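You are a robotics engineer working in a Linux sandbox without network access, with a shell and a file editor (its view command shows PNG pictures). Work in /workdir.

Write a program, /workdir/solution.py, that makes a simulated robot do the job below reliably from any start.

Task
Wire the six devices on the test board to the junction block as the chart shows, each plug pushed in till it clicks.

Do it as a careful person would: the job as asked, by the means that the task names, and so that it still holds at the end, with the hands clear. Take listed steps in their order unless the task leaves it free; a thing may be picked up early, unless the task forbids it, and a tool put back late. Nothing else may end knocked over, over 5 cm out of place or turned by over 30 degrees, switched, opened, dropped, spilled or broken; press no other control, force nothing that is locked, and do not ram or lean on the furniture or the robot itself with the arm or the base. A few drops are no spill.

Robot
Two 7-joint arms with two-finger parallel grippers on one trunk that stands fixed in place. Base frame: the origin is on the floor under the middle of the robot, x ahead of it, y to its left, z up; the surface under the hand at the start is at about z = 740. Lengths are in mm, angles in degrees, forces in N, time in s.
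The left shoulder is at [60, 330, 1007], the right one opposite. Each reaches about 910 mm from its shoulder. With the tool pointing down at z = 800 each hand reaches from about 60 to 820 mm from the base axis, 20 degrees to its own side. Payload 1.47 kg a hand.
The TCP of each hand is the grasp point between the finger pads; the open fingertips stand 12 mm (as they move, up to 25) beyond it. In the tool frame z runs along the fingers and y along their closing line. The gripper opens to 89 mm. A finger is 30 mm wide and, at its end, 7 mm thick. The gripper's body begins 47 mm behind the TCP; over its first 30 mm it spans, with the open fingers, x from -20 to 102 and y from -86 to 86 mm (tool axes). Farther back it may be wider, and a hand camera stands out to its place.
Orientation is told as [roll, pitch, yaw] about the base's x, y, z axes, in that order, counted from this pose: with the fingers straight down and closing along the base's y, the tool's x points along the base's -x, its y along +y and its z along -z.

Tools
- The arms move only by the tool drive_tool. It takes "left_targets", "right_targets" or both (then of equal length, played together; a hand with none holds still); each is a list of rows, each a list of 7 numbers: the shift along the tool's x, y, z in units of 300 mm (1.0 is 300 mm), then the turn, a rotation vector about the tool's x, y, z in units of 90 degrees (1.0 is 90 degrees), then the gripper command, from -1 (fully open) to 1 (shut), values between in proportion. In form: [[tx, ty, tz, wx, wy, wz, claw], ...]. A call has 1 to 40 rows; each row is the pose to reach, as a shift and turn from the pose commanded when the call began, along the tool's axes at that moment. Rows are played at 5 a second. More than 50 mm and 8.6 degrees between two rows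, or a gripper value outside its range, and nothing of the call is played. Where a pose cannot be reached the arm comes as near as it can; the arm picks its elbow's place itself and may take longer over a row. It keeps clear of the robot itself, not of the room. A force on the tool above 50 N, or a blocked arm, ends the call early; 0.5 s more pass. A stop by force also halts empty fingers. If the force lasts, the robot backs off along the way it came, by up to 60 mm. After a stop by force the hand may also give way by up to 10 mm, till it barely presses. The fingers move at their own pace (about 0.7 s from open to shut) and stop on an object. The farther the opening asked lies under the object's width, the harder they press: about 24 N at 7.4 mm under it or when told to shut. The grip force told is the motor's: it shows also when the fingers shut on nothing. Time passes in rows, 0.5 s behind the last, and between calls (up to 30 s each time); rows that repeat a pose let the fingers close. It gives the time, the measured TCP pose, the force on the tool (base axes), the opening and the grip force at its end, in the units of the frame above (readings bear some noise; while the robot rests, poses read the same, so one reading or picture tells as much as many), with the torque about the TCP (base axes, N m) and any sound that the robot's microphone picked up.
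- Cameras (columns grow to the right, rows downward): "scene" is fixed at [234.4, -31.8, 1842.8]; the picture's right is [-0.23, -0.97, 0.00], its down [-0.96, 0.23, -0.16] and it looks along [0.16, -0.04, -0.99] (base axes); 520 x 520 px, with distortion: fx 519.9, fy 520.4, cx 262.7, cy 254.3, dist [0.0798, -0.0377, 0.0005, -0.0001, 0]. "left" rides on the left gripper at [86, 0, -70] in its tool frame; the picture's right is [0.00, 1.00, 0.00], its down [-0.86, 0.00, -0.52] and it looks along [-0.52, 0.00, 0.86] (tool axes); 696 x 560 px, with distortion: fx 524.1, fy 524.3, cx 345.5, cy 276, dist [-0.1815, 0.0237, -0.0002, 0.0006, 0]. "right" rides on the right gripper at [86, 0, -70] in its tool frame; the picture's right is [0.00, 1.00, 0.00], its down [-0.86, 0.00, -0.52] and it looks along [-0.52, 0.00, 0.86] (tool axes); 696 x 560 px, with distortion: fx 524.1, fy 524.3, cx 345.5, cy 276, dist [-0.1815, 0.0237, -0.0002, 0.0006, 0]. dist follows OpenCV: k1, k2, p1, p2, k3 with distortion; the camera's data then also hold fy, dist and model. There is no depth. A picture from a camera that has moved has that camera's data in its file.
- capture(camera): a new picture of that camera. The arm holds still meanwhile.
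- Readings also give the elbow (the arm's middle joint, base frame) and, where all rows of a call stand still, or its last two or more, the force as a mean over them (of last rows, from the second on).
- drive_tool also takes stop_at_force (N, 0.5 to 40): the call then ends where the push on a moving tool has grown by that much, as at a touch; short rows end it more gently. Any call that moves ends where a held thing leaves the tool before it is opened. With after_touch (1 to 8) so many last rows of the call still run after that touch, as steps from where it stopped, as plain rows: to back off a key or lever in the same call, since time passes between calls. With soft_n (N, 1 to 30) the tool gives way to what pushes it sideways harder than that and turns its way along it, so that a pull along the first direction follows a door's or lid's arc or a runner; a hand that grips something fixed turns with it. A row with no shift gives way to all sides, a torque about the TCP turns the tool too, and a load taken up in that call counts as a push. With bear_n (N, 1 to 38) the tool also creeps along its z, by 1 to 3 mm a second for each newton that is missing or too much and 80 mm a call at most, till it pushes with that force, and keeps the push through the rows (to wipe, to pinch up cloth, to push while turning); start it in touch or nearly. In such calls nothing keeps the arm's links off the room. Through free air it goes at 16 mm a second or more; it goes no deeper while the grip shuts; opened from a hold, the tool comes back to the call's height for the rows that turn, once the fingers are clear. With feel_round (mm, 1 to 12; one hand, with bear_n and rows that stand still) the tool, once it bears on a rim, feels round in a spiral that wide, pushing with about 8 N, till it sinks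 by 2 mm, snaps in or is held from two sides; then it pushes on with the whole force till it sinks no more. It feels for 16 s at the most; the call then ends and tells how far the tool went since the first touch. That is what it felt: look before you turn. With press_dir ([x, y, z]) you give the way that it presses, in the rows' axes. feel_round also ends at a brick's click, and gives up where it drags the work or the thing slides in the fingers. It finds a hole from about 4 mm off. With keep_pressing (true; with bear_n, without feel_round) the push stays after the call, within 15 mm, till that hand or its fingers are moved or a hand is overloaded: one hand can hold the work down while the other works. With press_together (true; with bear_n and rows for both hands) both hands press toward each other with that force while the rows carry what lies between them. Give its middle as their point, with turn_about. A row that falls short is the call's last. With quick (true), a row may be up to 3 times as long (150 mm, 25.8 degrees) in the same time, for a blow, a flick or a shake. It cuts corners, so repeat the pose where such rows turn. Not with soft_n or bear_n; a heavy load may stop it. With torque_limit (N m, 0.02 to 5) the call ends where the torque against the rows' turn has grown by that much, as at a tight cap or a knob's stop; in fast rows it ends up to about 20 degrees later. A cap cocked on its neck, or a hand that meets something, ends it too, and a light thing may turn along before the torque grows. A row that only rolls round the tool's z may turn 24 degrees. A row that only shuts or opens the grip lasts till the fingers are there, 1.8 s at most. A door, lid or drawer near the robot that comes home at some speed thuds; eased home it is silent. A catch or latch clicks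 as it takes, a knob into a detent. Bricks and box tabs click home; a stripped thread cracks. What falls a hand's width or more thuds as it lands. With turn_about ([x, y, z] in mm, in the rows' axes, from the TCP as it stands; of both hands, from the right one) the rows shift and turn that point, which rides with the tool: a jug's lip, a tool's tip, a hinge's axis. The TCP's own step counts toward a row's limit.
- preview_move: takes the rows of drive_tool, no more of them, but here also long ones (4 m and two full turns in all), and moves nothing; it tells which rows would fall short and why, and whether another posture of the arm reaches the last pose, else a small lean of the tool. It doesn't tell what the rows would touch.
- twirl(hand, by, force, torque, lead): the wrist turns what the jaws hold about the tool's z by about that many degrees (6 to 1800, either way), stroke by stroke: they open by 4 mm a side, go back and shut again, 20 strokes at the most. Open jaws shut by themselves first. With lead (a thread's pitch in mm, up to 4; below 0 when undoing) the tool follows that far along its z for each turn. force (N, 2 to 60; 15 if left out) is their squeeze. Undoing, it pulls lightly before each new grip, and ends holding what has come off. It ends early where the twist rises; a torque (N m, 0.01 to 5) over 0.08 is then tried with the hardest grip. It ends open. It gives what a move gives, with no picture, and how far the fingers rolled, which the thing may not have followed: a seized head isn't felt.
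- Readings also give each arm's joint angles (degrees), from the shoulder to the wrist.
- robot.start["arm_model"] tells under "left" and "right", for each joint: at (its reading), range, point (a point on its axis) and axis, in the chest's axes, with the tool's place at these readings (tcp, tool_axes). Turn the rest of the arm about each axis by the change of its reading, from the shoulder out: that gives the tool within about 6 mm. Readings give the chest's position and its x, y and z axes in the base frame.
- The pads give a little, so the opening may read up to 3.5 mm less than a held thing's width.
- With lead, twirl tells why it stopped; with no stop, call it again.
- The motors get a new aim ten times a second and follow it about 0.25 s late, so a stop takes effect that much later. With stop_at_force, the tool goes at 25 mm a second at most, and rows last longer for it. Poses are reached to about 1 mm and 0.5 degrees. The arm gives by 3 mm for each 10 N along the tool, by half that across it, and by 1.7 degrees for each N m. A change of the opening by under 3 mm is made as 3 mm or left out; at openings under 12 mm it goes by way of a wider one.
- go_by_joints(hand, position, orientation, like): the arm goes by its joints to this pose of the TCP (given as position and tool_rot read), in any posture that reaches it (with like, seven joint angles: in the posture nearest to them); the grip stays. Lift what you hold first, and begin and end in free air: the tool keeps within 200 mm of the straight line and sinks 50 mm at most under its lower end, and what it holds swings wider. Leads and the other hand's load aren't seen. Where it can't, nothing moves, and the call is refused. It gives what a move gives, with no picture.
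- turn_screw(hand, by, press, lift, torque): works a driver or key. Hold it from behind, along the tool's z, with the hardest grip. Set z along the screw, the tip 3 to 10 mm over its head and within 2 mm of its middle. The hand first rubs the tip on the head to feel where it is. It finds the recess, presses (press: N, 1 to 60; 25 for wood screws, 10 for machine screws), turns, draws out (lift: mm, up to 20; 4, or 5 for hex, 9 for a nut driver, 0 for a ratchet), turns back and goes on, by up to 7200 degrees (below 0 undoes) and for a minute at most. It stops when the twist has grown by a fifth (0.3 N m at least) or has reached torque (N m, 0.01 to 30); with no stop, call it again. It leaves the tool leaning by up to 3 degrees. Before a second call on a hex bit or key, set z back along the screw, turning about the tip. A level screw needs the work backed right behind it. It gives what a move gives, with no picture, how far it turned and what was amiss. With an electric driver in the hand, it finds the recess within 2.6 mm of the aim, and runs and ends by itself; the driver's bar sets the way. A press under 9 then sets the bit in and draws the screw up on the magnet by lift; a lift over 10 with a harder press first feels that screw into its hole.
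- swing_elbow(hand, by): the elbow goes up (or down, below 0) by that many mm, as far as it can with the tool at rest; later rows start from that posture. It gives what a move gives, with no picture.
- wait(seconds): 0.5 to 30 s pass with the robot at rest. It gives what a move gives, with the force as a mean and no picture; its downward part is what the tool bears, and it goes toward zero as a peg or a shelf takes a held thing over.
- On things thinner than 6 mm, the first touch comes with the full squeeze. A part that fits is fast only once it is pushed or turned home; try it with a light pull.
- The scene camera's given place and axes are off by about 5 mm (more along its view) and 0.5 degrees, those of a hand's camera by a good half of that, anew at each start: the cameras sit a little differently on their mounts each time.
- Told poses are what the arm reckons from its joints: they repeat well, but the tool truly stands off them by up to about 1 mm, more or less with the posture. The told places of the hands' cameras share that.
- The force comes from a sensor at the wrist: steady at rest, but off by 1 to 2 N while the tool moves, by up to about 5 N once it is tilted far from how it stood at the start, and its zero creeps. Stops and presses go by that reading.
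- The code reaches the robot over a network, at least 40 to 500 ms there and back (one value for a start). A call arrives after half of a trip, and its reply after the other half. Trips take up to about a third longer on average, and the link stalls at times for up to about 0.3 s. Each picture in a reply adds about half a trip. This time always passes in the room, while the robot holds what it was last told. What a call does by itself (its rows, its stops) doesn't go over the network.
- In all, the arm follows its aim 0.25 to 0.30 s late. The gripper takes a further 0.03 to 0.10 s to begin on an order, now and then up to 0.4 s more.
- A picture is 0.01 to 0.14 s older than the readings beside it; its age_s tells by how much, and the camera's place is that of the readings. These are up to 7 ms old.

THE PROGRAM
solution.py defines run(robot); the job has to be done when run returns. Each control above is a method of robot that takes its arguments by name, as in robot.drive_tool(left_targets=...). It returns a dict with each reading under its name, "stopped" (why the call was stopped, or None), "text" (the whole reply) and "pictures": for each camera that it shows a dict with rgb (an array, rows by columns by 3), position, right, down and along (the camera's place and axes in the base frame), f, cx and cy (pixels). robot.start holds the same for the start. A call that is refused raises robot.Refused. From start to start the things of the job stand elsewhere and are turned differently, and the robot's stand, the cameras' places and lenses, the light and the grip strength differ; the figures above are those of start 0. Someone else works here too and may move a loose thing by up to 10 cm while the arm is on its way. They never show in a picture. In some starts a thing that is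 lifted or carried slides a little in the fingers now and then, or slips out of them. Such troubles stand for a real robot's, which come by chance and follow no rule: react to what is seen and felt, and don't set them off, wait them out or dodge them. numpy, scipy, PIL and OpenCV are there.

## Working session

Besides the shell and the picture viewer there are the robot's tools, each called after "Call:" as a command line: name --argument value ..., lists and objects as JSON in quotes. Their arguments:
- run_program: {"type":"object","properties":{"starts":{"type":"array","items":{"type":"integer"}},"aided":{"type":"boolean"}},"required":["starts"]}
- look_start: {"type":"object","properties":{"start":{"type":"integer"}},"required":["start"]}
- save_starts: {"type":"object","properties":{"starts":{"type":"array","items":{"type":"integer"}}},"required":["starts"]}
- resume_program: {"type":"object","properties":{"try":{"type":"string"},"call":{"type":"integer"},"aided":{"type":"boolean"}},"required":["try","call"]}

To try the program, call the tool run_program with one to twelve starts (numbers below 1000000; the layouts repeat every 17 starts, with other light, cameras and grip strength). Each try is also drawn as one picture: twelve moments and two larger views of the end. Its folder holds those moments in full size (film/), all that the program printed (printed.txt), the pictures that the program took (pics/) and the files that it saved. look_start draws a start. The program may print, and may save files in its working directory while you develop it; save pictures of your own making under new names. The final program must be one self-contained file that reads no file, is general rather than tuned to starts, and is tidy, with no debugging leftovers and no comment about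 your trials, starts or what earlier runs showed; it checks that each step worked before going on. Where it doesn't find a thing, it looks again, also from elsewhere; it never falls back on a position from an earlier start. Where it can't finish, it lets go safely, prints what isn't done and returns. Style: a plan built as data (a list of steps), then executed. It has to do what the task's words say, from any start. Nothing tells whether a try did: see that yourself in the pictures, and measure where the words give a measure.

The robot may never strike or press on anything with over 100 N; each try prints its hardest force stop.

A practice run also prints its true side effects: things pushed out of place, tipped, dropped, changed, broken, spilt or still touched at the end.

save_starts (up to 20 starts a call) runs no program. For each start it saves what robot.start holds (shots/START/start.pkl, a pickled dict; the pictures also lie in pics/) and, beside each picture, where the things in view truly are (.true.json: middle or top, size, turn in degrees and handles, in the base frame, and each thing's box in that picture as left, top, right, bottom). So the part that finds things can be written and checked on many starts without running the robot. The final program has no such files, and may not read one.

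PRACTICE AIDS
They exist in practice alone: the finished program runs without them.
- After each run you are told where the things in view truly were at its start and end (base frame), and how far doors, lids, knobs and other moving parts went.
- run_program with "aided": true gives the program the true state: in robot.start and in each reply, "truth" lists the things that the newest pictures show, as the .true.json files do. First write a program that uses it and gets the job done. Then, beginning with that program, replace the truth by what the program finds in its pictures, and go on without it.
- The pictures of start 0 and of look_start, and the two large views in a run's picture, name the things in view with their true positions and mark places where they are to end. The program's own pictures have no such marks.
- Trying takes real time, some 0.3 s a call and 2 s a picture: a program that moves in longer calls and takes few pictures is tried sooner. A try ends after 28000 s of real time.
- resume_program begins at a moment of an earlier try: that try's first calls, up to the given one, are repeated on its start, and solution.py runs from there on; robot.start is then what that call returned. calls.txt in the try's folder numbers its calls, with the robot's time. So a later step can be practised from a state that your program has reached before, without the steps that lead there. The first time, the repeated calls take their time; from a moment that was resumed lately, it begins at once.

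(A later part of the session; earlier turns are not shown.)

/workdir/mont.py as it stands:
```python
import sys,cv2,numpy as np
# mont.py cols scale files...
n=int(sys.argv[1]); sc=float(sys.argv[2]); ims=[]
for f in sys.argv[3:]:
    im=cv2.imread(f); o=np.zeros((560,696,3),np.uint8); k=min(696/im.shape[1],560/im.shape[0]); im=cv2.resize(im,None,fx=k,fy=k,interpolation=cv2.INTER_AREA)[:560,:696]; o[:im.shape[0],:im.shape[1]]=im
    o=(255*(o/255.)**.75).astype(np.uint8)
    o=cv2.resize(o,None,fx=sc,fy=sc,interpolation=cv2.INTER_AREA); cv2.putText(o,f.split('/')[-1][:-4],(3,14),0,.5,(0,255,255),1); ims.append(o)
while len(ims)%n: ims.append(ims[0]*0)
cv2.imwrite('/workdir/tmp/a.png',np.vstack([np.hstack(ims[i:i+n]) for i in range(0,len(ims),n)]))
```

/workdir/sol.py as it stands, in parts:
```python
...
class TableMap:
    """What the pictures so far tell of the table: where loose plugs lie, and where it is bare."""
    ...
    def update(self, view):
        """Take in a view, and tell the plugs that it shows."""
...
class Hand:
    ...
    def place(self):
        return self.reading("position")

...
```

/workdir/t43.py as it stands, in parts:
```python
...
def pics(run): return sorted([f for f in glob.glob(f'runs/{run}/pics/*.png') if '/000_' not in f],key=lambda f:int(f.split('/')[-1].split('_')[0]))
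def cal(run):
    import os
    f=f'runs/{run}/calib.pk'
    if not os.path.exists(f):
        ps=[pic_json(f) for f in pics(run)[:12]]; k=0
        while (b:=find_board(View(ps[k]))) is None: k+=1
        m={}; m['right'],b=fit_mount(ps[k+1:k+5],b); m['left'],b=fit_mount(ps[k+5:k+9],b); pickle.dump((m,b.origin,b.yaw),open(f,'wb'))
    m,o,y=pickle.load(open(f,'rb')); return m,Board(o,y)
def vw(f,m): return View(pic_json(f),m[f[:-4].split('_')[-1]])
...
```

```bash
cd /workdir; export OMP_NUM_THREADS=1; awk 'NR>=208 && NR<=226{printf "%s:%.1f%s ",$1,$2,substr($4,1,1)}' runs/026_start62/calls.txt; echo; python3 - <<'E'
from t43 import *
run='026_start62'; m,b=cal(run); print(b)
for n in ('252_left','268_left','270_left'):
    v=vw(f'runs/{run}/pics/{n}.png',m); T=TableMap(b); P=T.update(v); print(n,[(p.middle[:2].round(),round(p.azimuth),p.colour) for p in P])
    if n[:3]=='252': pickle.dump((T,P),open('tmp/T62.pk','wb'))
E
P=runs/026_start62/pics; python3 mont.py 3 0.6 $P/249_left.png $P/252_left.png $P/268_left.png
```

```text
208:437.1g 209:438.1d 210:438.4c 211:446.0d 212:449.3d 213:450.4d 214:451.9d 215:453.5d 216:455.8d 217:457.6d 218:462.3d 219:466.0d 220:467.0d 221:468.4d 222:470.5d 223:473.2g 224:474.9d 225:475.2c 226:479.0g 
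Board(origin=array([ 568.6 , -149.88,  739.73]), yaw=np.float64(-0.00913292620656667))
252_left [(array([552., 239.]), 41, 'yellow'), (array([527., 244.]), 36, 'yellow')]
268_left [(array([401., 104.]), 76, 'yellow'), (array([379., 121.]), 87, 'yellow')]
270_left [(array([456., -19.]), 125, 'grey'), (array([ 360., -107.]), 95, 'grey'), (array([422., -43.]), 125, 'grey'), (array([380., 122.]), 87, 'yellow'), (array([401., 104.]), 76, 'yellow'), (array([ 317., -113.]), 98, 'grey')]
```

View /workdir/tmp/a.png

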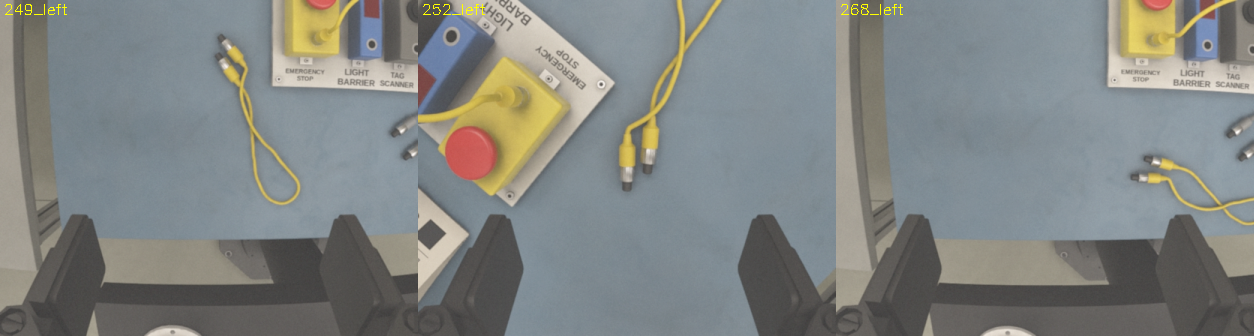

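```bash
cd /workdir; export OMP_NUM_THREADS=1; python3 - <<'E'
from t43 import *
run='026_start67'; m,b=cal(run); print(b.origin)
C=[l.split() for l in open(f'runs/{run}/calls.txt')]; cap=[c for c in C if c[3]=='capture']
for f,c in zip(pics(run),cap):
    if 800<float(c[1])<1130:
        v=vw(f,m)
        if v.place[2]<1100 and v.place[2]>990: print(f.split('/')[-1][:-4],c[1],[(*map(int,p.middle[:2]),round(p.azimuth)) for p in TableMap(b).update(v)],end=' | ')
E
```

```text
[619.3  -49.54 738.35]
486_left 850.6 [(495, -252, 106), (535, -240, 106)] | 504_left 885.5 [(441, -164, 109), (548, -204, 87)] | 518_left 909.2 [(391, -189, 121), (543, -202, 75)] | 531_left 932.9 [(443, -164, 104), (544, -201, 75)] | 557_left 980.6 [(394, -183, 116), (542, -202, 72)] | 570_left 1004.4 [(448, -154, 98), (544, -201, 73)] | 584_left 1028.3 [(397, -168, 110), (541, -201, 67)] | 597_left 1051.7 [(454, -155, 94), (542, -200, 68)] | 622_left 1100.4 [(398, -166, 107), (540, -200, 65)] | 
```

```bash
cd /workdir && ls && wc -l src/*.py && cat mk.sh && cat ed.py
```

```text
__pycache__
cal0.py
dev.py
e1.py
e10.py
e2.py
e3.py
e4.py
e5.py
e6.py
e7.py
e8.py
e9.py
ed.py
k1.py
k2.py
k3.py
k3b.py
k4.py
k5.py
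k6.py
k7.py
lg.sh
lib0.py
mk.sh
mkjob.py
mont.py
off.py
pics
pu.py
runs
shots
sm.sh
sol.py
solution.py
src
start0
t1.py
t10.py
t11.py
t12.py
t13.py
t14.py
t15.py
t16.py
t17.py
t18.py
t19.py
t2.py
t20.py
t21.py
t22.py
t23.py
t24.py
t25.py
t26.py
t27.py
t28.py
t29.py
t3.py
t30.py
t31.py
t33.py
t34.py
t35.py
t36.py
t37.py
t38.py
t39.py
t4.py
t40.py
t41.py
t42.py
t43.py
t44.py
t45.py
t46.py
t47.py
t5.py
t6.py
t7.py
t8.py
t9.py
tmp
  264 src/10_base.py
  158 src/20_plugs.py
   72 src/25_map.py
  104 src/30_chart.py
  238 src/40_hand.py
  292 src/45_ways.py
  435 src/50_job.py
 1563 total
#!/bin/bash
# mk.sh [experiment.py] : dev build ; mk.sh final : plain build without the log lines
cd /workdir
if [ "$1" = final ]; then cat src/*.py | grep -vE '^\s*log\(' > solution.py; else cat src/*.py $1 dev.py > solution.py; fi
cat src/*.py > sol.py; python3 -m py_compile solution.py
def sub(f,a,b):
    s=open(f).read(); assert s.count(a)==1,(f,a,s.count(a)); open(f,'w').write(s.replace(a,b))
def between(f,a,b,new):
    s=open(f).read(); i=s.index(a); j=s.index(b,i) if b else len(s); open(f,'w').write(s[:i]+new+s[j:])
```

```bash
cd /workdir && cat src/50_job.py
```

```text
# ---------------------------------------------------------------- the work

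@dataclass
class LooseEnd:
    """The second plug of a lead: the socket of the first, how it lies or should lie, and the tries left at it."""
    anchor: str
    plug: Plug
    tries: int = 3


class Job:
    """The state of the work, and the actions that a plan is made of."""

    def __init__(self, robot):
        self.hands = [Hand(robot, side) for side in ("left", "right")]
        self.board = self.table = self.loose_end = None
        self.links = {}
        self.seated = {}
        self.tried_plugs, self.tried_lays, self.missed_takes = [], [], []
        self.lookouts = cycle((-1.0, -200.0, 200.0, 1.0, -120.0, 120.0))
        self.troubles = 0

    def hand_on(self, side):
        return self.hands[0 if side > 0.0 else 1]

    def other(self, hand):
        return self.hand_on(-hand.outward)

    def bring(self, hand, pose, *ahead):
        """Bring an empty hand to a pose in free air, with the other hand out of its way."""
        self.other(hand).park()
        hand.rise()
        hand.swing_to(pose.at_height(max(pose.place[2], TRAVEL_Z)), pose, *ahead)
        if pose.place[2] < TRAVEL_Z or hand.opening < FULL_OPENING:
            hand.move(pose, opening=FULL_OPENING, settle=0 if hand.opening == FULL_OPENING else 3)

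    def make_ready(self, hand, way):
        """Have a hand at work, in a posture for a way."""
        if hand.parked or not self.other(hand).parked:
            self.bring(hand, *way)
        else:
            hand.prepare(*way)

    def park(self):
        for hand in self.hands:
            hand.park()

    def let_go(self):
        """After a trouble, lay down what is held and raise the hands."""
        for hand in self.hands:
            if hand.holds:
                with suppress(Trouble):
                    hand.rise()
                    inward = self.board.from_base(hand.place)[1] - hand.outward * 50.0
                    along_table = Plug(self.board.to_base([-190.0, inward, PLUG_RADIUS]), hand.outward * -90.0, "")
                    near = self.loose_end.plug if self.loose_end else along_table
                    self.lay_down(Grip(hand), self.free_place(hand, near))
            if hand.opening == 0.0:
                hand.grip(BODY.opening)
            with suppress(Trouble):
                hand.rise()

    # ------------------------------------------------------------ getting to know the place

    def find_board(self):
        for y in islice(self.lookouts, 3):
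            hand = self.hand_on(y)
            self.bring(hand, looking_at(np.array([560.0, y, TABLE_Z]), 420.0))
            if board := find_board(hand.look()):
                self.board = board
                return
        raise Trouble("the junction block is not in view")

    def calibrate(self, hand):
        """Look at the sockets from several sides, to learn how the camera sits on its mount."""
        poses = [looking_at(self.board.to_base([0.0, hand.outward * left, 45.0]), distance,
                            hand.outward * azimuth, tilt)
                 for left, distance, azimuth, tilt in ((60, 240, -65, 20), (160, 240, 65, 20),
                                                       (220, 230, 20, 31), (110, 210, 20, 60))]
        self.bring(hand, *poses)
        pictures = [hand.picture()]
        for pose in poses[1:]:
            hand.move(pose)
            pictures.append(hand.picture())
        try:
            hand.mount_error, hand.board = fit_mount(pictures, self.board)
        except Trouble:
            self.find_board()
            raise
        self.board, self.table = hand.board, TableMap(hand.board)

    def read_chart(self):
        foot, facing, hand = self.board.to_base([PLATE_BACK + 70.0, 0.0, 0.0]), 0.0, self.hands[0]
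        for distance in (460.0, 460.0, 520.0, 420.0):
            self.bring(hand, looking_at(foot + 20.0 * UP, distance, facing / 2, 68.0))
            view = hand.look()
            with suppress(Trouble):
                foot, facing = find_chart(view, self.board)
                self.links = {link.device: link for link in read_chart(view, foot, facing)}
                return
            hand = self.hand_on(foot[1])
        raise Trouble("the chart cannot be read")

    def survey(self):
        """Map the table in front of the board, beginning on the side of the hand that is at work."""
        side = -1.0 if self.hands[0].parked else 1.0
        for ahead, left in ((-170, 420), (-200, 140), (-200, -140), (-170, -420)):
            hand = self.hand_on(side * left)
            self.bring(hand, looking_at(self.board.to_base([ahead, side * left, 0.0]), 440.0, 0.0, 20.0))
            self.table.update(hand.look())

    # ------------------------------------------------------------ picking up

    def look_for(self, hand, plug, ahead):
        """Find a plug where it lay or was laid, and see it from close by."""
        rivals = self.table.plugs if self.loose_end else []
        others = [other for other in rivals if other is not plug and other.colour == plug.colour]
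        close = True
        for turn in (40.0, -40.0, 0.0, 0.0):
            for looker in (hand, self.other(hand)):
                pose = (Grip(looker).close_look(plug) if close else
                        looking_at(plug.middle, 400.0, looker.heading(plug.middle) + looker.outward * turn, 20.0))
                if looker.reaches([pose]):
                    break
            self.bring(looker, pose, *(ahead if looker is hand and hand.reaches([pose, *ahead]) else ()))
            seen = [other for other in self.table.update(looker.look()) if other.colour == plug.colour]
            found = identify(plug, seen, others)
            log("FOUND", close, found and ((found.middle - plug.middle).round()[:2], round(wrap(found.azimuth - plug.azimuth)), 'crowd', round(self.table.crowding(found, BODY, ~self.table.bare), 2), 'hits', Grip(hand).hits(found)))
            if found and close and np.linalg.norm(found.middle - plug.middle) < 60.0:
                return found
            plug, close = found or plug, found is not None
        self.loose_end = None
        raise Trouble(f"the {plug.colour} plug is not where it should be")

    def free_place(self, hand, plug):
        """A place near a plug where it would lie free for a hand to pick up.

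        A cable can be drawn or swung round, but not pushed, so the plug keeps away from where its cable comes from.
        """
        if self.loose_end:
            root, farthest = np.append(self.board.socket(self.loose_end.anchor)[:2], PLUG_Z), SLACK_DISTANCE
        else:
            root, farthest = plug.middle - TAIL_DISTANCE * level(plug.azimuth), 2 * TAIL_DISTANCE
        grip, choices, clearance = Grip(hand), [], self.table.clearance(self.table.bare)
        for distance, direction, turn in product(np.arange(TAIL_DISTANCE, farthest, 10.0), np.arange(0.0, 360.0, 3.0),
                                                 (0.0, -25.0, 25.0)):
            place = Plug(root + distance * level(direction), wrap(direction + turn), plug.colour)
            if self.board.from_base(place.middle)[0] < PLATE_FRONT:
                room = self.table.lookup(clearance, place.middle + np.outer([-35.0, 0.0, 25.0], level(place.azimuth)))
                effort = 0.05 * place.gap_to(plug) + 0.25 * abs(turn) + hand.stretch(place.middle)
                choices.append((effort - min(*room, 40.0), place))
        for _, place in sorted(choices, key=lambda choice: choice[0]):
            if not grip.hits(place, 28.0) and abs(grip.pose(place).azimuth - hand.heading(place.middle)) < 165.0:
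                return place
        raise Trouble("there is no free place on the table")

    def misses(self, grip, plug):
        """How often such a grip has failed at a plug."""
        return sum((old.part, old.height) == (grip.part, grip.height) and plug.overlaps(old_plug)
                   for old, old_plug in self.missed_takes)

    def lift(self, grip, plug, height, ahead):
        try:
            self.make_ready(grip.hand, grip.way(plug) + ahead)
            take(grip, plug, height)
        except Trouble:
            self.missed_takes.append((grip, plug))
            raise
        self.table.forget(plug)

    def lay_down(self, grip, place):
        if self.loose_end:
            self.loose_end.plug = place
        set_down(grip, place)

    def shift(self, hand, plug):
        """Take a plug by any grip that fits, above the cables round it, and lay it where it is handy."""
        place, bulky = self.free_place(hand, plug), self.table.bulky()

        def cost(grip):
            return (self.table.crowding(plug, grip.part, bulky) + 0.03 * (grip.part != BODY)
                    + 0.3 * self.misses(grip, plug) + 0.002 * grip.hand.stretch(plug.middle))

        grips = [Grip(mover, part, tilt, turn, CABLE_THICKNESS) for mover, part, tilt, turn
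                 in product((hand, self.other(hand)), (BODY, NOSE, BOOT), (0.0, 20.0), (180.0, 0.0))]
        for grip in sorted(grips, key=cost):
            way = grip.way(plug) + grip.way(place)
            if not grip.hits(plug) and abs(way[0].azimuth - way[-1].azimuth) < 180.0 and grip.hand.reaches(way):
                log("SHIFT", grip.hand.side, plug.middle[:2], round(plug.azimuth), place.middle[:2], round(place.azimuth), grip.part.along, grip.tilt, grip.turn, [round(float(cost(g)), 2) for g in grips[:12:4]])
                self.lift(grip, plug, 50.0, grip.way(place))
                self.lay_down(grip, place)
                return place
        raise Trouble(f"the {plug.colour} plug cannot be reached")

    def draw_out(self, colour):
        """Lift a loose lead by its cable and drag it along the table, to bring its plugs into the open."""
        for stretch, hand, turn in product(self.table.cable_stretches(colour), self.hands, (180.0, 0.0)):
            grip = Grip(hand, CABLE, 0.0, turn)
            way, place = way_along(grip, stretch, np.clip(self.board.from_base(stretch.middle)[1], -150.0, 150.0))
            way.insert(0, grip.pose(stretch).at_height(HANGING_Z))
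            if not (self.misses(grip, stretch) or grip.hits(stretch)) and hand.reaches(grip.way(stretch) + way):
                log("DRAW", hand.side, stretch.middle[:2], stretch.azimuth, place.middle[:2])
                self.lift(grip, stretch, 50.0, way)
                hand.move(*way, speed=120.0, ramp=SWING_ROWS)
                set_down(grip, place)
                return
        raise Trouble(f"no loose {colour} lead is in view")

    def pass_over(self, hand, colour):
        """Lift the held lead clear and lay it out on the table, with its free end toward the other hand."""
        grip = Grip(hand)
        way, place = way_along(grip, Plug(hand.place, hand.outward * 90.0, colour), hand.outward * 30.0)
        way[0].tilt = CAMERA_LEAN
        hand.move(way_up(hand, hand.place), speed=150.0, ramp=SWING_ROWS)
        hand.prepare(*way, grip.pose(place))
        hand.move(*way, speed=120.0, ramp=SWING_ROWS)
        set_down(grip, place)

    def awkwardness(self, grip, plug):
        """Zero where the gripper is free to take a plug; more the more is in its way."""
        return self.table.crowding(plug, BODY, ~self.table.bare) + 0.3 * grip.hits(plug)

    def pick_up(self, hand, plug, ahead):
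        """Take a plug for plugging in; where it lies awkwardly, shift it first."""
        grip = Grip(hand)
        for _ in range(4):
            plug = self.look_for(hand, plug, grip.way(plug) + ahead)
            if self.loose_end:
                self.loose_end.plug = plug
            if self.awkwardness(grip, plug) < 0.03 and not self.misses(grip, plug) and hand.reaches(grip.way(plug)):
                self.lift(grip, plug, 100.0, ahead)
                return
            plug = self.shift(hand, plug)
        if self.loose_end:
            self.loose_end.tries = 0
        raise Trouble(f"the {plug.colour} plug does not lie free")

    # ------------------------------------------------------------ the first end of a lead

    def lays(self, link, hand, bare):
        """For each socket of a link that the hand serves, the lay with the most room for the tail, and its cost."""
        clearance = self.table.clearance(bare)

        def cost(lay):
            spots = np.array([lay.on_table(distance, turn)
                              for distance, turn in product((185.0, 220.0, 255.0, 290.0), (-12.0, -4.0, 6.0))])
            room = np.minimum(self.table.lookup(clearance, spots), 45.0)
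            repeats = sum(np.linalg.norm(old.tail.middle - lay.tail.middle) < 50.0 for old in self.tried_lays)
            toward_edge = abs(lay.direction - self.board.yaw) - 122.0
            return 15.0 * repeats + 0.2 * toward_edge + 8.0 * Grip(hand).hits(lay.tail, 5.0) - 1.2 * room.mean()

        for socket in (link.port, link.device) if hand.outward == link.side else (link.port,):
            lay = min((Lay(hand, link.colour, socket, self.board.yaw + hand.outward * turn)
                       for turn in range(122, 147, 4)), key=cost)
            yield cost(lay), lay

    def plug_cost(self, link, hand, plug):
        """How ill a plug suits a link and a hand.

        The lead's bend should curl to the side where the tail is laid, and that should be the device's side.
        """
        partner = min((other for other in self.table.plugs if other is not plug), key=plug.gap_to, default=plug)
        curl = (partner.middle - plug.middle) @ level(plug.azimuth - 90.0)
        crossing = 15.0 + 60.0 * sum(old.hand is hand for old in self.tried_lays)
        return (150.0 * min(self.awkwardness(Grip(hand), plug), 0.5) + 20.0 * (curl * hand.outward < 0.0)
                + crossing * (hand.outward != link.side)
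                - 0.08 * link.side * self.board.from_base(plug.middle)[1]
                + 30.0 * sum(plug.overlaps(old) for old in self.tried_plugs))

    def strain(self, link, plug, lay):
        """A cost for the arms' coming near their limits with both ends of a lead."""
        second, (socket,) = self.hand_on(link.side), link.sockets - {lay.socket}
        eases = (lay.hand.arm.best_posture(Grip(lay.hand).way(plug) + lay.way_from(plug.middle))[1],
                 second.arm.best_posture(Grip(second).way(lay.tail) + way_in(second, socket))[1])
        return 3.0 * np.clip(12.0 - np.array(eases), 0.0, 30.0).sum()

    def loose_plugs(self, colour):
        """The plugs of a colour on the table, but for those that have failed twice."""
        return [plug for plug in self.table.plugs
                if plug.colour == colour and sum(plug.overlaps(old) for old in self.tried_plugs) < 2]

    def choose_beginning(self, link):
        """The plug to begin a link with, and its lay."""
        choices = []
        for plug in self.loose_plugs(link.colour):
            bare = self.table.bare_without(plug)
            choices += [(cost + self.plug_cost(link, hand, plug), plug, lay)
                        for hand in self.hands for cost, lay in self.lays(link, hand, bare)]
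        least, best = np.inf, None
        for cost, plug, lay in sorted(choices, key=lambda choice: choice[0]):
            if cost < least and (cost := cost + self.strain(link, plug, lay)) < least:
                least, best = cost, (plug, lay)
        if best is None:
            raise Trouble(f"no {link.colour} plug lies ready")
        log("CHOOSE", link, best[1].hand.side, best[0].middle[:2], best[1].socket, best[1].tail.middle[:2], round(best[1].direction), round(least), len(self.table.plugs))
        return best

    def lay_and_plug_in(self, lay):
        """Lift the held lead clear of all others, lay its tail down and push the held plug in."""
        hand = lay.hand
        self.tried_lays.append(lay)
        up, *ahead = lay.way_from(hand.place)
        over, above, landed, *down = lay.way_down()
        hand.move(up, speed=150.0, ramp=SWING_ROWS)
        hand.prepare(*ahead)
        hand.move(over, speed=150.0, ramp=SWING_ROWS)
        hand.move(above, speed=80.0)
        hand.move(landed, speed=25.0, settle=3)
        hand.move(*down, speed=110.0)
        plug_in(hand, lay.socket)
        self.seated[lay.socket] = hand
        self.loose_end = LooseEnd(lay.socket, lay.tail)
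        back_off(hand, lay.socket)

    def begin(self, link):
        self.survey()
        if not self.loose_plugs(link.colour):
            self.draw_out(link.colour)
            self.survey()
        plug, lay = self.choose_beginning(link)
        self.tried_plugs.append(plug)
        self.pick_up(lay.hand, plug, lay.way_from(plug.middle))
        self.lay_and_plug_in(lay)

    def begin_again(self, link, socket, tail):
        """Draw a lead's first plug out again, to lay its tail anew; on the other side, if it got caught on this one."""
        hand = self.seated[socket]
        self.survey()
        if tail:
            self.table.forget(tail)
        _, lay = min(self.lays(link, hand, self.table.bare), key=lambda choice: choice[0])
        log("AGAIN", link, lay.socket, lay.tail.middle[:2], round(lay.direction))
        *_, seat, back, away = way_in(hand, socket)
        self.bring(hand, away, back, seat, *lay.way_from(seat.place))
        unplug(hand, socket)
        del self.seated[socket]
        if tail and hand.outward != link.side:
            self.pass_over(hand, link.colour)
            self.begin(link)
        else:
            self.lay_and_plug_in(lay)

    # ------------------------------------------------------------ whole links

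    def finish(self, link):
        hand, (socket,) = self.hand_on(link.side), link.sockets - self.seated.keys()
        self.loose_end.tries -= 1
        self.pick_up(hand, self.loose_end.plug, way_in(hand, socket))
        plug_in(hand, socket)
        self.seated[socket] = hand
        self.loose_end, self.tried_plugs, self.tried_lays, self.missed_takes = None, [], [], []
        back_off(hand, socket)

    def wire(self, device):
        """Do what is still to do to join a device to its port."""
        link = self.links[device]
        seated = link.sockets & self.seated.keys()
        if seated == link.sockets:
            return
        own_end = self.loose_end if self.loose_end and self.loose_end.anchor in seated else None
        if own_end is None or own_end.tries == 0:
            self.loose_end = None
            if seated:
                self.begin_again(link, *seated, own_end and own_end.plug)
            else:
                self.begin(link)
        self.finish(link)

    def check_sockets(self):
        """Look at all sockets; one that shows its hole has lost its plug."""
        for hand in self.hands:
            self.bring(hand, looking_at(self.board.to_base([0.0, hand.outward * 150.0, 45.0]), 400.0, 0.0, 50.0))
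            view = hand.look()
            for socket in [socket for socket in self.seated if self.hand_on(SOCKETS[socket][1]) is hand]:
                if find_ring(view, hand.board.socket(socket), 2.0) is not None:
                    log("EMPTY", socket)
                    del self.seated[socket]


# ---------------------------------------------------------------- the plan

# After so many troubles, more tries would only tangle the leads.
MOST_TROUBLES = 15


@dataclass
class Step:
    """An action of the job; it is tried again after a trouble, and without a vital one the work cannot go on."""
    title: str
    action: Callable
    arguments: tuple = ()
    tries: int = 3
    vital: bool = False


def make_plan(job):
    """The steps of the job; the second round of wiring does only what the first one has left.

    The devices come in an order that keeps the loops of wired leads off the sockets that are still open.
    """
    devices = ("signal lamp", "emergency stop", "vacuum switch", "gate switch", "tag scanner", "light barrier")
    wiring = [Step(f"wire the {device}", job.wire, (device,), tries=6) for device in devices]
    calibration = [Step(f"calibrate the {hand.side} camera", job.calibrate, (hand,), vital=True)
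                   for hand in reversed(job.hands)]
    check = Step("check the sockets", job.check_sockets)
    return [Step("find the board", job.find_board, vital=True),
            *calibration,
            Step("read the chart", job.read_chart, vital=True),
            *wiring, check, *wiring, check]


def carry_out(job, step):
    for _ in range(step.tries):
        try:
            step.action(*step.arguments)
            return True
        except Trouble as trouble:
            print(f"{step.title}: {trouble}")
            log("TROUBLE", trouble)
            job.troubles += 1
            job.let_go()
    return False


def run(robot):
    job = Job(robot)
    for step in make_plan(job):
        if not carry_out(job, step) and (step.vital or job.troubles >= MOST_TROUBLES):
            print(f"Could not {step.title}.")
            break
    carry_out(job, Step("clear the hands", job.park))
    open_sockets = [socket for socket in SOCKETS if socket not in job.seated]
    print(f"Not plugged in: {', '.join(open_sockets)}." if open_sockets else "All six devices are wired.")
```

```bash
cd /workdir && cat src/10_base.py src/20_plugs.py
```

```text
"""Wire the six devices on the test board to the junction block, as the chart shows.

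The hand cameras find the board, calibrate themselves on its sockets and read the chart.
Each lead is then lifted clear of the others by one plug, its other plug is laid on a free
spot (so it is certain which plug belongs to it), and both are pushed in till they click.
Lengths are in mm, angles in degrees, forces in N.
"""
from contextlib import suppress
from dataclasses import dataclass, replace
from itertools import cycle, islice, product
from typing import Callable

import cv2
import numpy as np
from scipy import ndimage
from scipy.optimize import least_squares, linear_sum_assignment, minimize
from scipy.spatial.transform import Rotation

UP = np.array([0.0, 0.0, 1.0])
TABLE_Z = 740.0
TRAVEL_Z = TABLE_Z + 190.0
TRUNK = np.array([-120.0, 0.0])

# The board, from the middle of its block: ahead, to the left, and above the table.
SOCKETS = {
    "emergency stop": (-8.0, 290.0, 53.2),
    "light barrier": (-8.0, 215.0, 49.8),
    "tag scanner": (-8.0, 150.0, 54.0),
    "gate switch": (-8.0, -150.0, 46.0),
    "vacuum switch": (-8.0, -215.0, 44.3),
    "signal lamp": (-8.0, -290.0, 44.0),
    **{f"port {n}": (0.0, 119.0 - 34.0 * n, 40.0) for n in range(1, 7)},
}
PORTS = [name for name in SOCKETS if name.startswith("port")]
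HOLE_RADIUS = 4.9
PLATE_FRONT, PLATE_BACK, PLATE_END = -62.0, 88.0, 335.0

# The gripper.
FULL_OPENING = 89.0
FINGER_REACH = 25.0
FINGER_HALF_WIDTH = 15.0
FINGER_THICKNESS = 7.0
CAMERA_PLACE = np.array([86.0, 0.0, -70.0])
CAMERA_LEAN = 31.0


class Trouble(Exception):
    """A step did not work; its message tells what was seen or felt."""


# ---------------------------------------------------------------- geometry

def unit(vector):
    return np.asarray(vector, float) / np.linalg.norm(vector)


def level(azimuth):
    """The level unit vector toward an azimuth."""
    return np.array([np.cos(np.radians(azimuth)), np.sin(np.radians(azimuth)), 0.0])


def azimuth_of(vector):
    return np.degrees(np.arctan2(vector[1], vector[0]))


def wrap(angle):
    return (angle + 180.0) % 360.0 - 180.0


def tool_axes(azimuth, tilt):
    """The tool's axes with its camera toward the azimuth and its fingers raised that way by the tilt."""
    sine, cosine = np.sin(np.radians(tilt)), np.cos(np.radians(tilt))
    x, z = cosine * level(azimuth) + sine * UP, sine * level(azimuth) - cosine * UP
    return np.column_stack([x, np.cross(z, x), z])


FINGERS_DOWN = tool_axes(180.0, 0.0)


@dataclass
class Pose:
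    """A pose of the TCP. The azimuth is not wrapped, as it also tells which way the wrist is wound."""
    place: np.ndarray
    azimuth: float
    tilt: float

    @property
    def axes(self):
        return tool_axes(self.azimuth, self.tilt)

    def shifted(self, shift):
        return Pose(self.place + shift, self.azimuth, self.tilt)

    def at_height(self, z):
        return self.shifted((z - self.place[2]) * UP)

    def rows_to(self, other, speed):
        """How many rows the way to another pose takes at a speed (mm/s)."""
        return max(np.linalg.norm(other.place - self.place) / (speed / 5.0),
                   np.hypot(other.azimuth - self.azimuth, other.tilt - self.tilt) / 7.5)

    def toward(self, other, share):
        return Pose(self.place + share * (other.place - self.place),
                    self.azimuth + share * (other.azimuth - self.azimuth),
                    self.tilt + share * (other.tilt - self.tilt))


def looking_at(target, distance, azimuth=0.0, tilt=CAMERA_LEAN):
    """The pose that has the target on the hand camera's axis."""
    sight = tool_axes(azimuth, tilt - CAMERA_LEAN)[:, 2]
    return Pose(target - distance * sight - tool_axes(azimuth, tilt) @ CAMERA_PLACE, azimuth, tilt)


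@dataclass
class Board:
    """Where the middle of the block stands on the table, and how the board is turned."""
    origin: np.ndarray
    yaw: float

    @property
    def axes(self):
        return np.column_stack([level(self.yaw), level(self.yaw + 90.0), UP])

    def to_base(self, points):
        return self.origin + np.asarray(points, float) @ self.axes.T

    def from_base(self, points):
        return (points - self.origin) @ self.axes

    def spans(self, points, margin=0.0):
        """Which points lie over the board's plate, or within a margin of it."""
        ahead, left, _ = np.moveaxis(self.from_base(points), -1, 0)
        return (ahead > PLATE_FRONT - margin) & (ahead < PLATE_BACK + margin) & (np.abs(left) < PLATE_END + margin)

    def socket(self, name):
        return self.to_base(SOCKETS[name])


# ---------------------------------------------------------------- pictures

class View:
    """A picture with its camera; the mount error (shift, then turn) corrects the camera's told place."""

    def __init__(self, picture, mount_error=np.zeros(6), opening=FULL_OPENING):
        self.rgb, self.opening = picture["rgb"], opening
        told = np.column_stack([picture["right"], picture["down"], picture["along"]])
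        self.place = picture["position"] + told @ mount_error[:3]
        self.axes = told @ Rotation.from_rotvec(mount_error[3:], degrees=True).as_matrix()
        self.focus = np.array([picture["f"], picture["fy"]])
        self.centre = np.array([picture["cx"], picture["cy"]])
        self.lens = np.asarray(picture["dist"], float)

    def pixels(self, points):
        local = (points - self.place) @ self.axes
        depth = np.maximum(local[..., 2], 1e-3)
        x, y = local[..., 0] / depth, local[..., 1] / depth
        k1, k2, p1, p2, k3 = self.lens
        r2 = np.minimum(x * x + y * y, 1.5)
        radial = 1 + r2 * (k1 + r2 * (k2 + r2 * k3))
        bent = np.stack([x * radial + 2 * p1 * x * y + p2 * (r2 + 2 * x * x),
                         y * radial + 2 * p2 * x * y + p1 * (r2 + 2 * y * y)], axis=-1)
        return bent * self.focus + self.centre

    def sees(self, points, margin=2):
        pixels = self.pixels(points)
        return np.all((pixels >= margin) & (pixels < np.array(self.rgb.shape[1::-1]) - margin), axis=-1)

    def shows(self, points):
        """Which points are in the picture and not behind the fingers."""
        right, down, along = np.moveaxis((points - self.place) @ self.axes, -1, 0)
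        sine, cosine = np.sin(np.radians(CAMERA_LEAN)), np.cos(np.radians(CAMERA_LEAN))
        inward, outward = cosine * down + sine * along, cosine * along - sine * down
        reach = np.interp(self.opening, [45.0, FULL_OPENING], [FINGER_REACH, 12.0])
        to_tips = (reach + 2.0 - CAMERA_PLACE[2]) / np.maximum(outward, 1e-6)
        to_far_side = (CAMERA_PLACE[0] + FINGER_HALF_WIDTH + 5.0) / np.maximum(inward, 1e-6)
        hidden = ((to_tips * inward > CAMERA_PLACE[0] - FINGER_HALF_WIDTH - 2.0)
                  & (np.abs(right) * np.minimum(to_tips, to_far_side) > self.opening / 2 - 5.0))
        return self.sees(points) & ~hidden

    def sample(self, points, image=None):
        """The picture's values at a two-dimensional array of points."""
        pixels = np.clip(self.pixels(points), -10, 2000).astype(np.float32)
        image = self.rgb.astype(np.float32) if image is None else image
        return cv2.remap(image, pixels[..., 0], pixels[..., 1], cv2.INTER_LINEAR,
                         borderMode=cv2.BORDER_REPLICATE)


def grid(centre, half_x, half_y, step, x_axis=level(0.0), y_axis=level(90.0)):
    """A rectangular array of points round a centre."""
    xs, ys = (np.arange(-round(half / step), round(half / step) + 1) * step for half in (half_x, half_y))
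    return centre + xs[:, None, None] * x_axis + ys[None, :, None] * y_axis


def ring_response(grey, step):
    """For each pixel, how well a dark hole of a socket's size in a lighter ring is centred on it."""
    slope_x, slope_y = np.gradient(ndimage.gaussian_filter(np.log(grey + 10.0), 0.4 / step), step)
    offsets = grid(np.zeros(3), HOLE_RADIUS + 1.5, HOLE_RADIUS + 1.5, step)[..., :2].astype(np.float32)
    radius = np.linalg.norm(offsets, axis=-1) + 1e-6
    weight = np.exp(-0.5 * ((radius - HOLE_RADIUS) / max(0.3, 0.5 * step)) ** 2)
    weight /= weight.sum()
    softening = np.hypot(np.hypot(slope_x, slope_y), 0.08)
    return sum(cv2.filter2D(slope / softening, -1, weight * offsets[..., i] / radius)
               for i, slope in enumerate((slope_x, slope_y)))


def find_ring(view, expected, search):
    """The middle of the socket near an expected point, at that height; None if it does not show."""
    step, border = 0.25, 28
    if not view.sees(expected, 30):
        return None
    points = grid(expected, search + border * step, search + border * step, step)
    response = ring_response(view.sample(points).mean(axis=-1), step)
    inner = response[border:-border, border:-border]
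    i, j = np.add(np.unravel_index(inner.argmax(), inner.shape), border)
    if response[i, j] < 0.62:
        return None
    top = np.maximum(response[i - 4:i + 5, j - 4:j + 5] - 0.9 * response[i, j], 0.0)
    return np.average(points[i - 4:i + 5, j - 4:j + 5].reshape(-1, 3), axis=0, weights=top.ravel())


def find_board(view):
    """Find the block's row of six ports from above; the camera's height, and so the scale, is known only roughly."""
    points = grid(np.array([570.0, 0.0, TABLE_Z + SOCKETS["port 1"][2]]), 200, 500, 1.0)
    response = ring_response(view.sample(points).mean(axis=-1), 1.0) * view.sees(points, 10)
    response = ndimage.maximum_filter(response, 3)
    best_score, best = 0.78, None
    for yaw, scale in product(np.arange(-40.0, 40.1, 1.0), np.arange(0.94, 1.07, 0.02)):
        offsets = scale * Board(np.zeros(3), yaw).to_base([SOCKETS[port] for port in PORTS])
        scores = [np.roll(response, -np.round(offset[:2]).astype(int), axis=(0, 1)) for offset in offsets]
        score = (np.mean(scores, axis=0) + np.min(scores, axis=0)) / 2
        spot = np.unravel_index(score.argmax(), score.shape)
        if score[spot] > best_score:
            best_score, best = score[spot], Board(np.append(points[spot][:2], TABLE_Z), yaw)
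    return best


def fit_mount(pictures, board):
    """A camera's mount error and the board's place, such that all pictures agree on the sockets."""
    def unpack(values):
        return values[:6], Board(values[6:9], values[9])

    def misses(values):
        mount_error, trial = unpack(values)
        views = [View(picture, mount_error) for picture in pictures]
        pixels = [views[i].pixels(trial.socket(name)) - seen for i, name, seen in sightings]
        return np.concatenate(pixels + [mount_error / [10, 10, 10, 1, 1, 1]])

    values = np.concatenate([np.zeros(6), board.origin, [board.yaw]])
    for search in (11.0, 4.0):
        mount_error, board = unpack(values)
        sightings = []
        for i, picture in enumerate(pictures):
            view = View(picture, mount_error)
            rings = {name: find_ring(view, board.socket(name), search) for name in SOCKETS}
            sightings += [(i, name, view.pixels(ring)) for name, ring in rings.items() if ring is not None]
        if len({i for i, _, _ in sightings}) < 3:
            raise Trouble("the sockets show in too few pictures")
        fit = least_squares(misses, values, loss="soft_l1", f_scale=0.5)
        values = fit.x
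    if len({name for _, name, _ in sightings}.difference(PORTS)) < 2:
        raise Trouble("the devices are not where the block would have them")
    if np.median(np.abs(fit.fun)) > 1.0:
        raise Trouble("the pictures disagree on the sockets")
    return unpack(values)


# ---------------------------------------------------------------- plugs on the table

CABLE_THICKNESS = 5.0
PLUG_RADIUS = 7.5
PLUG_HALF_LENGTH = 25.0
# A plug from its boot to its nose: distance from its middle, and radius there.
PLUG_OUTLINE = np.array([(-26.0, 3.2), (-18.0, 4.5), (-15.5, 7.5), (16.0, 7.5), (16.1, 4.5), (25.0, 4.5)])
# The rims round it: distance from its middle, radius, the angle in view, and the sides that may be the lighter one
# (1 toward the nose, -1 toward the boot).
PLUG_RIMS = np.array([(-26.0, 3.2, 70.0, -1.0, -1.0), (-15.3, 7.5, 60.0, -1.0, -1.0), (-15.3, 7.5, 40.0, -1.0, -1.0),
                      (2.1, 7.4, 25.0, 1.0, 1.0), (15.6, 7.5, 35.0, -1.0, 1.0), (25.0, 4.5, 30.0, 0.0, 1.0)])
PLUG_Z = TABLE_Z + PLUG_RADIUS


@dataclass(eq=False)
class Plug:
    """A plug lying on the table; its nose points toward the azimuth."""
    middle: np.ndarray
    azimuth: float
    colour: str
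    score: float = 0.0

    def overlaps(self, other):
        return np.linalg.norm(self.middle - other.middle) < 12.0

    def gap_to(self, other):
        """How differently two plugs lie; two degrees count as a mm."""
        return np.linalg.norm(self.middle - other.middle) + abs(wrap(self.azimuth - other.azimuth)) / 2


@dataclass(frozen=True)
class Part:
    """A part to take a plug by: how far along the plug the fingers come down, its width, and their opening."""
    along: float
    width: float
    opening: float


BODY, NOSE, BOOT = Part(-3.7, 15.0, 28.0), Part(33.0, 9.0, 18.0), Part(-33.0, 6.0, 16.0)
CABLE = Part(0.0, CABLE_THICKNESS, 24.0)


def plug_zones(along, across):
    """Which points of a plug's plane lie on its dark nose, on its metal ring and on its coloured body."""
    return [(along > start) & (along < end) & (np.abs(across) < half)
            for start, end, half in ((17.5, 24.0, 3.2), (4.0, 14.5, 4.6), (-13.0, 0.0, 4.6))]


class TableView:
    """What a view shows of the blue table: how far each pixel is covered, how light it is and whether yellow."""

    def __init__(self, view):
        self.view = view
        rgb = cv2.GaussianBlur(view.rgb.astype(np.float32), (0, 0), 0.9)
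        light = rgb.mean(axis=-1) + 1.0
        blue = (rgb[..., 2] - rgb[..., 0]) / (3.0 * light)
        counts, edges = np.histogram(blue, np.arange(-0.05, 0.25, 0.004))
        counts = ndimage.gaussian_filter1d(counts / blue.size, 1.5)
        peaks = np.flatnonzero((counts == ndimage.maximum_filter1d(counts, 11)) & (counts > 0.012))
        mat_blue = edges[peaks[-1]] + 0.002 if len(peaks) else 1.0
        lack = mat_blue - 0.012 - blue
        full_lack = np.maximum(0.8 * ndimage.maximum_filter(lack, 5) - 0.04, 0.06)
        self.cover = np.clip(lack / full_lack, 0.0, 1.0).astype(np.float32)
        self.light = np.log(light).astype(np.float32)
        self.yellow = np.float32(rgb[..., 2] < 0.35 * (rgb[..., 0] + rgb[..., 1]))

    def covered(self, points):
        return self.view.sample(points, self.cover)

    def beyond_outline(self, along, across, middle, azimuth):
        """How far points of the plug's plane lie outside its outline as the camera sees it."""
        sight = middle - self.view.place
        lean_along, lean_across = (sight @ level(azimuth + turn) / sight[2] for turn in (0.0, 90.0))
        across = np.abs(across) / np.hypot(1.0, lean_across)
        beyond = np.inf
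        for share in (-0.9, -0.5, 0.0, 0.5, 0.9):
            place = along - share * lean_along * np.interp(along, *PLUG_OUTLINE.T)
            side = across - np.interp(place, *PLUG_OUTLINE.T) * np.sqrt(1.0 - share ** 2)
            shoulder = np.minimum(place - 16.0, across - 4.5)
            beyond = np.minimum(beyond, np.max([side, place - PLUG_HALF_LENGTH,
                                                np.where(place > 16.0, shoulder, side)], axis=0))
        return beyond

    def fit_plug(self, middle, azimuth):
        """The plug that best explains the picture near a guess; None if it is no plug."""
        along, across = grid(np.zeros(3), 30, 14, 0.7).transpose(2, 0, 1)[:2]
        beyond = self.beyond_outline(along, across, middle, azimuth)
        edge = -np.tanh(beyond / 0.8) * (np.abs(beyond) < 3.0) * (along > -24.0)

        nose, ring, body = plug_zones(along, across)
        contrast = 0.15 * np.abs(edge).sum() * (ring / ring.sum() - nose / nose.sum())

        def laid(values):
            return grid(middle + [values[0], values[1], 0.0], 30, 14, 0.7,
                        level(azimuth + 3.0 * values[2]), level(azimuth + 3.0 * values[2] + 90.0))

        def misfit(values):
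            points = laid(values)
            return -np.sum(edge * self.covered(points) + contrast * self.view.sample(points + 4.0 * UP, self.light))

        best = minimize(misfit, np.zeros(3), method="Nelder-Mead",
                        options={"initial_simplex": 1.5 * np.eye(4, 3), "xatol": 0.1, "fatol": 1.0, "maxfev": 120}).x
        points = laid(best)
        if not self.view.shows(points[beyond < 1.0]).all():
            return None
        cover, light = self.covered(points), self.view.sample(points + 4.0 * UP, self.light)
        inside, round_it = beyond < -1.5, (beyond > 1.5) & (beyond < 4.0) & (along > -24.0)
        score = cover[inside].mean() - cover[round_it].mean()
        yellow = self.view.sample(points + 4.0 * UP, self.yellow)
        colour = "yellow" if yellow[body].mean() > 0.5 else "grey"
        dark, middling = np.median(light[nose]), np.median(light[body])
        shiny_ring = (np.percentile(light[ring], 80) > dark + 0.6 and yellow[ring].mean() < 0.5
                      and (colour == "yellow" or np.percentile(light[ring], 90) > middling + 0.28))
        if score > 0.3 and cover[inside].mean() > 0.88 and middling > dark + 0.25 and shiny_ring:
            return Plug(middle + [best[0], best[1], 0.0], wrap(azimuth + 3.0 * best[2]), colour, score)
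        return None

    def plugs(self, board, centre, half_x, half_y):
        """The plugs in a rectangle of the table, off the board."""
        step = 1.5
        points = grid(np.append(centre[:2], PLUG_Z), half_x + 30, half_y + 30, step)
        cover, light = self.covered(points), self.view.sample(points + 4.0 * UP, self.light)
        offsets, azimuths, scores = grid(np.zeros(3), 33, 33, step), np.arange(-180.0, 180.0, 10.0), []
        for azimuth in azimuths:
            along, across = offsets @ level(azimuth), np.abs(offsets @ level(azimuth + 90.0))
            beyond = np.maximum(across - np.interp(along, *PLUG_OUTLINE.T), along - PLUG_HALF_LENGTH)
            inside, round_it = (beyond < -1.0) & (along > -24.0), (beyond > 2.0) & (beyond < 5.0) & (along > -24.0)
            nose, ring, _ = plug_zones(along, across)
            shape, contrast = inside / inside.sum() - round_it / round_it.sum(), ring / ring.sum() - nose / nose.sum()
            scores.append(cv2.filter2D(cover, -1, shape) + 0.4 * np.minimum(cv2.filter2D(light, -1, contrast), 0.8))
        score = np.max(scores, axis=0) * (self.view.shows(points) & ~board.spans(points, 5.0))
        turn = np.argmax(scores, axis=0)
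        found = []
        for i, j in np.argwhere((score == ndimage.maximum_filter(score, 7)) & (score > 0.55)):
            plug = self.fit_plug(points[i, j], azimuths[turn[i, j]])
            if plug is not None and not board.spans(plug.middle, 5.0):
                found.append(plug)
        return distinct(found)


def distinct(plugs):
    """Of sightings of one plug, keep the best."""
    kept = []
    for plug in sorted(plugs, key=lambda plug: -plug.score):
        if not any(plug.overlaps(other) for other in kept):
            kept.append(plug)
    return kept


def identify(expected, seen, others):
    """The seen plug that is the expected one, rather than one of the others, which may have been nudged."""
    unknown = 60.0
    costs = [[(plug.gap_to(expected) + abs(wrap(plug.azimuth - expected.azimuth)) / 2) / 3,
              *(plug.gap_to(other) for other in others), *[unknown] * len(seen)] for plug in seen]
    pairs = zip(*linear_sum_assignment(np.reshape(costs, (len(seen), 1 + len(others) + len(seen)))))
    return next((seen[row] for row, column in pairs if column == 0), None)
```

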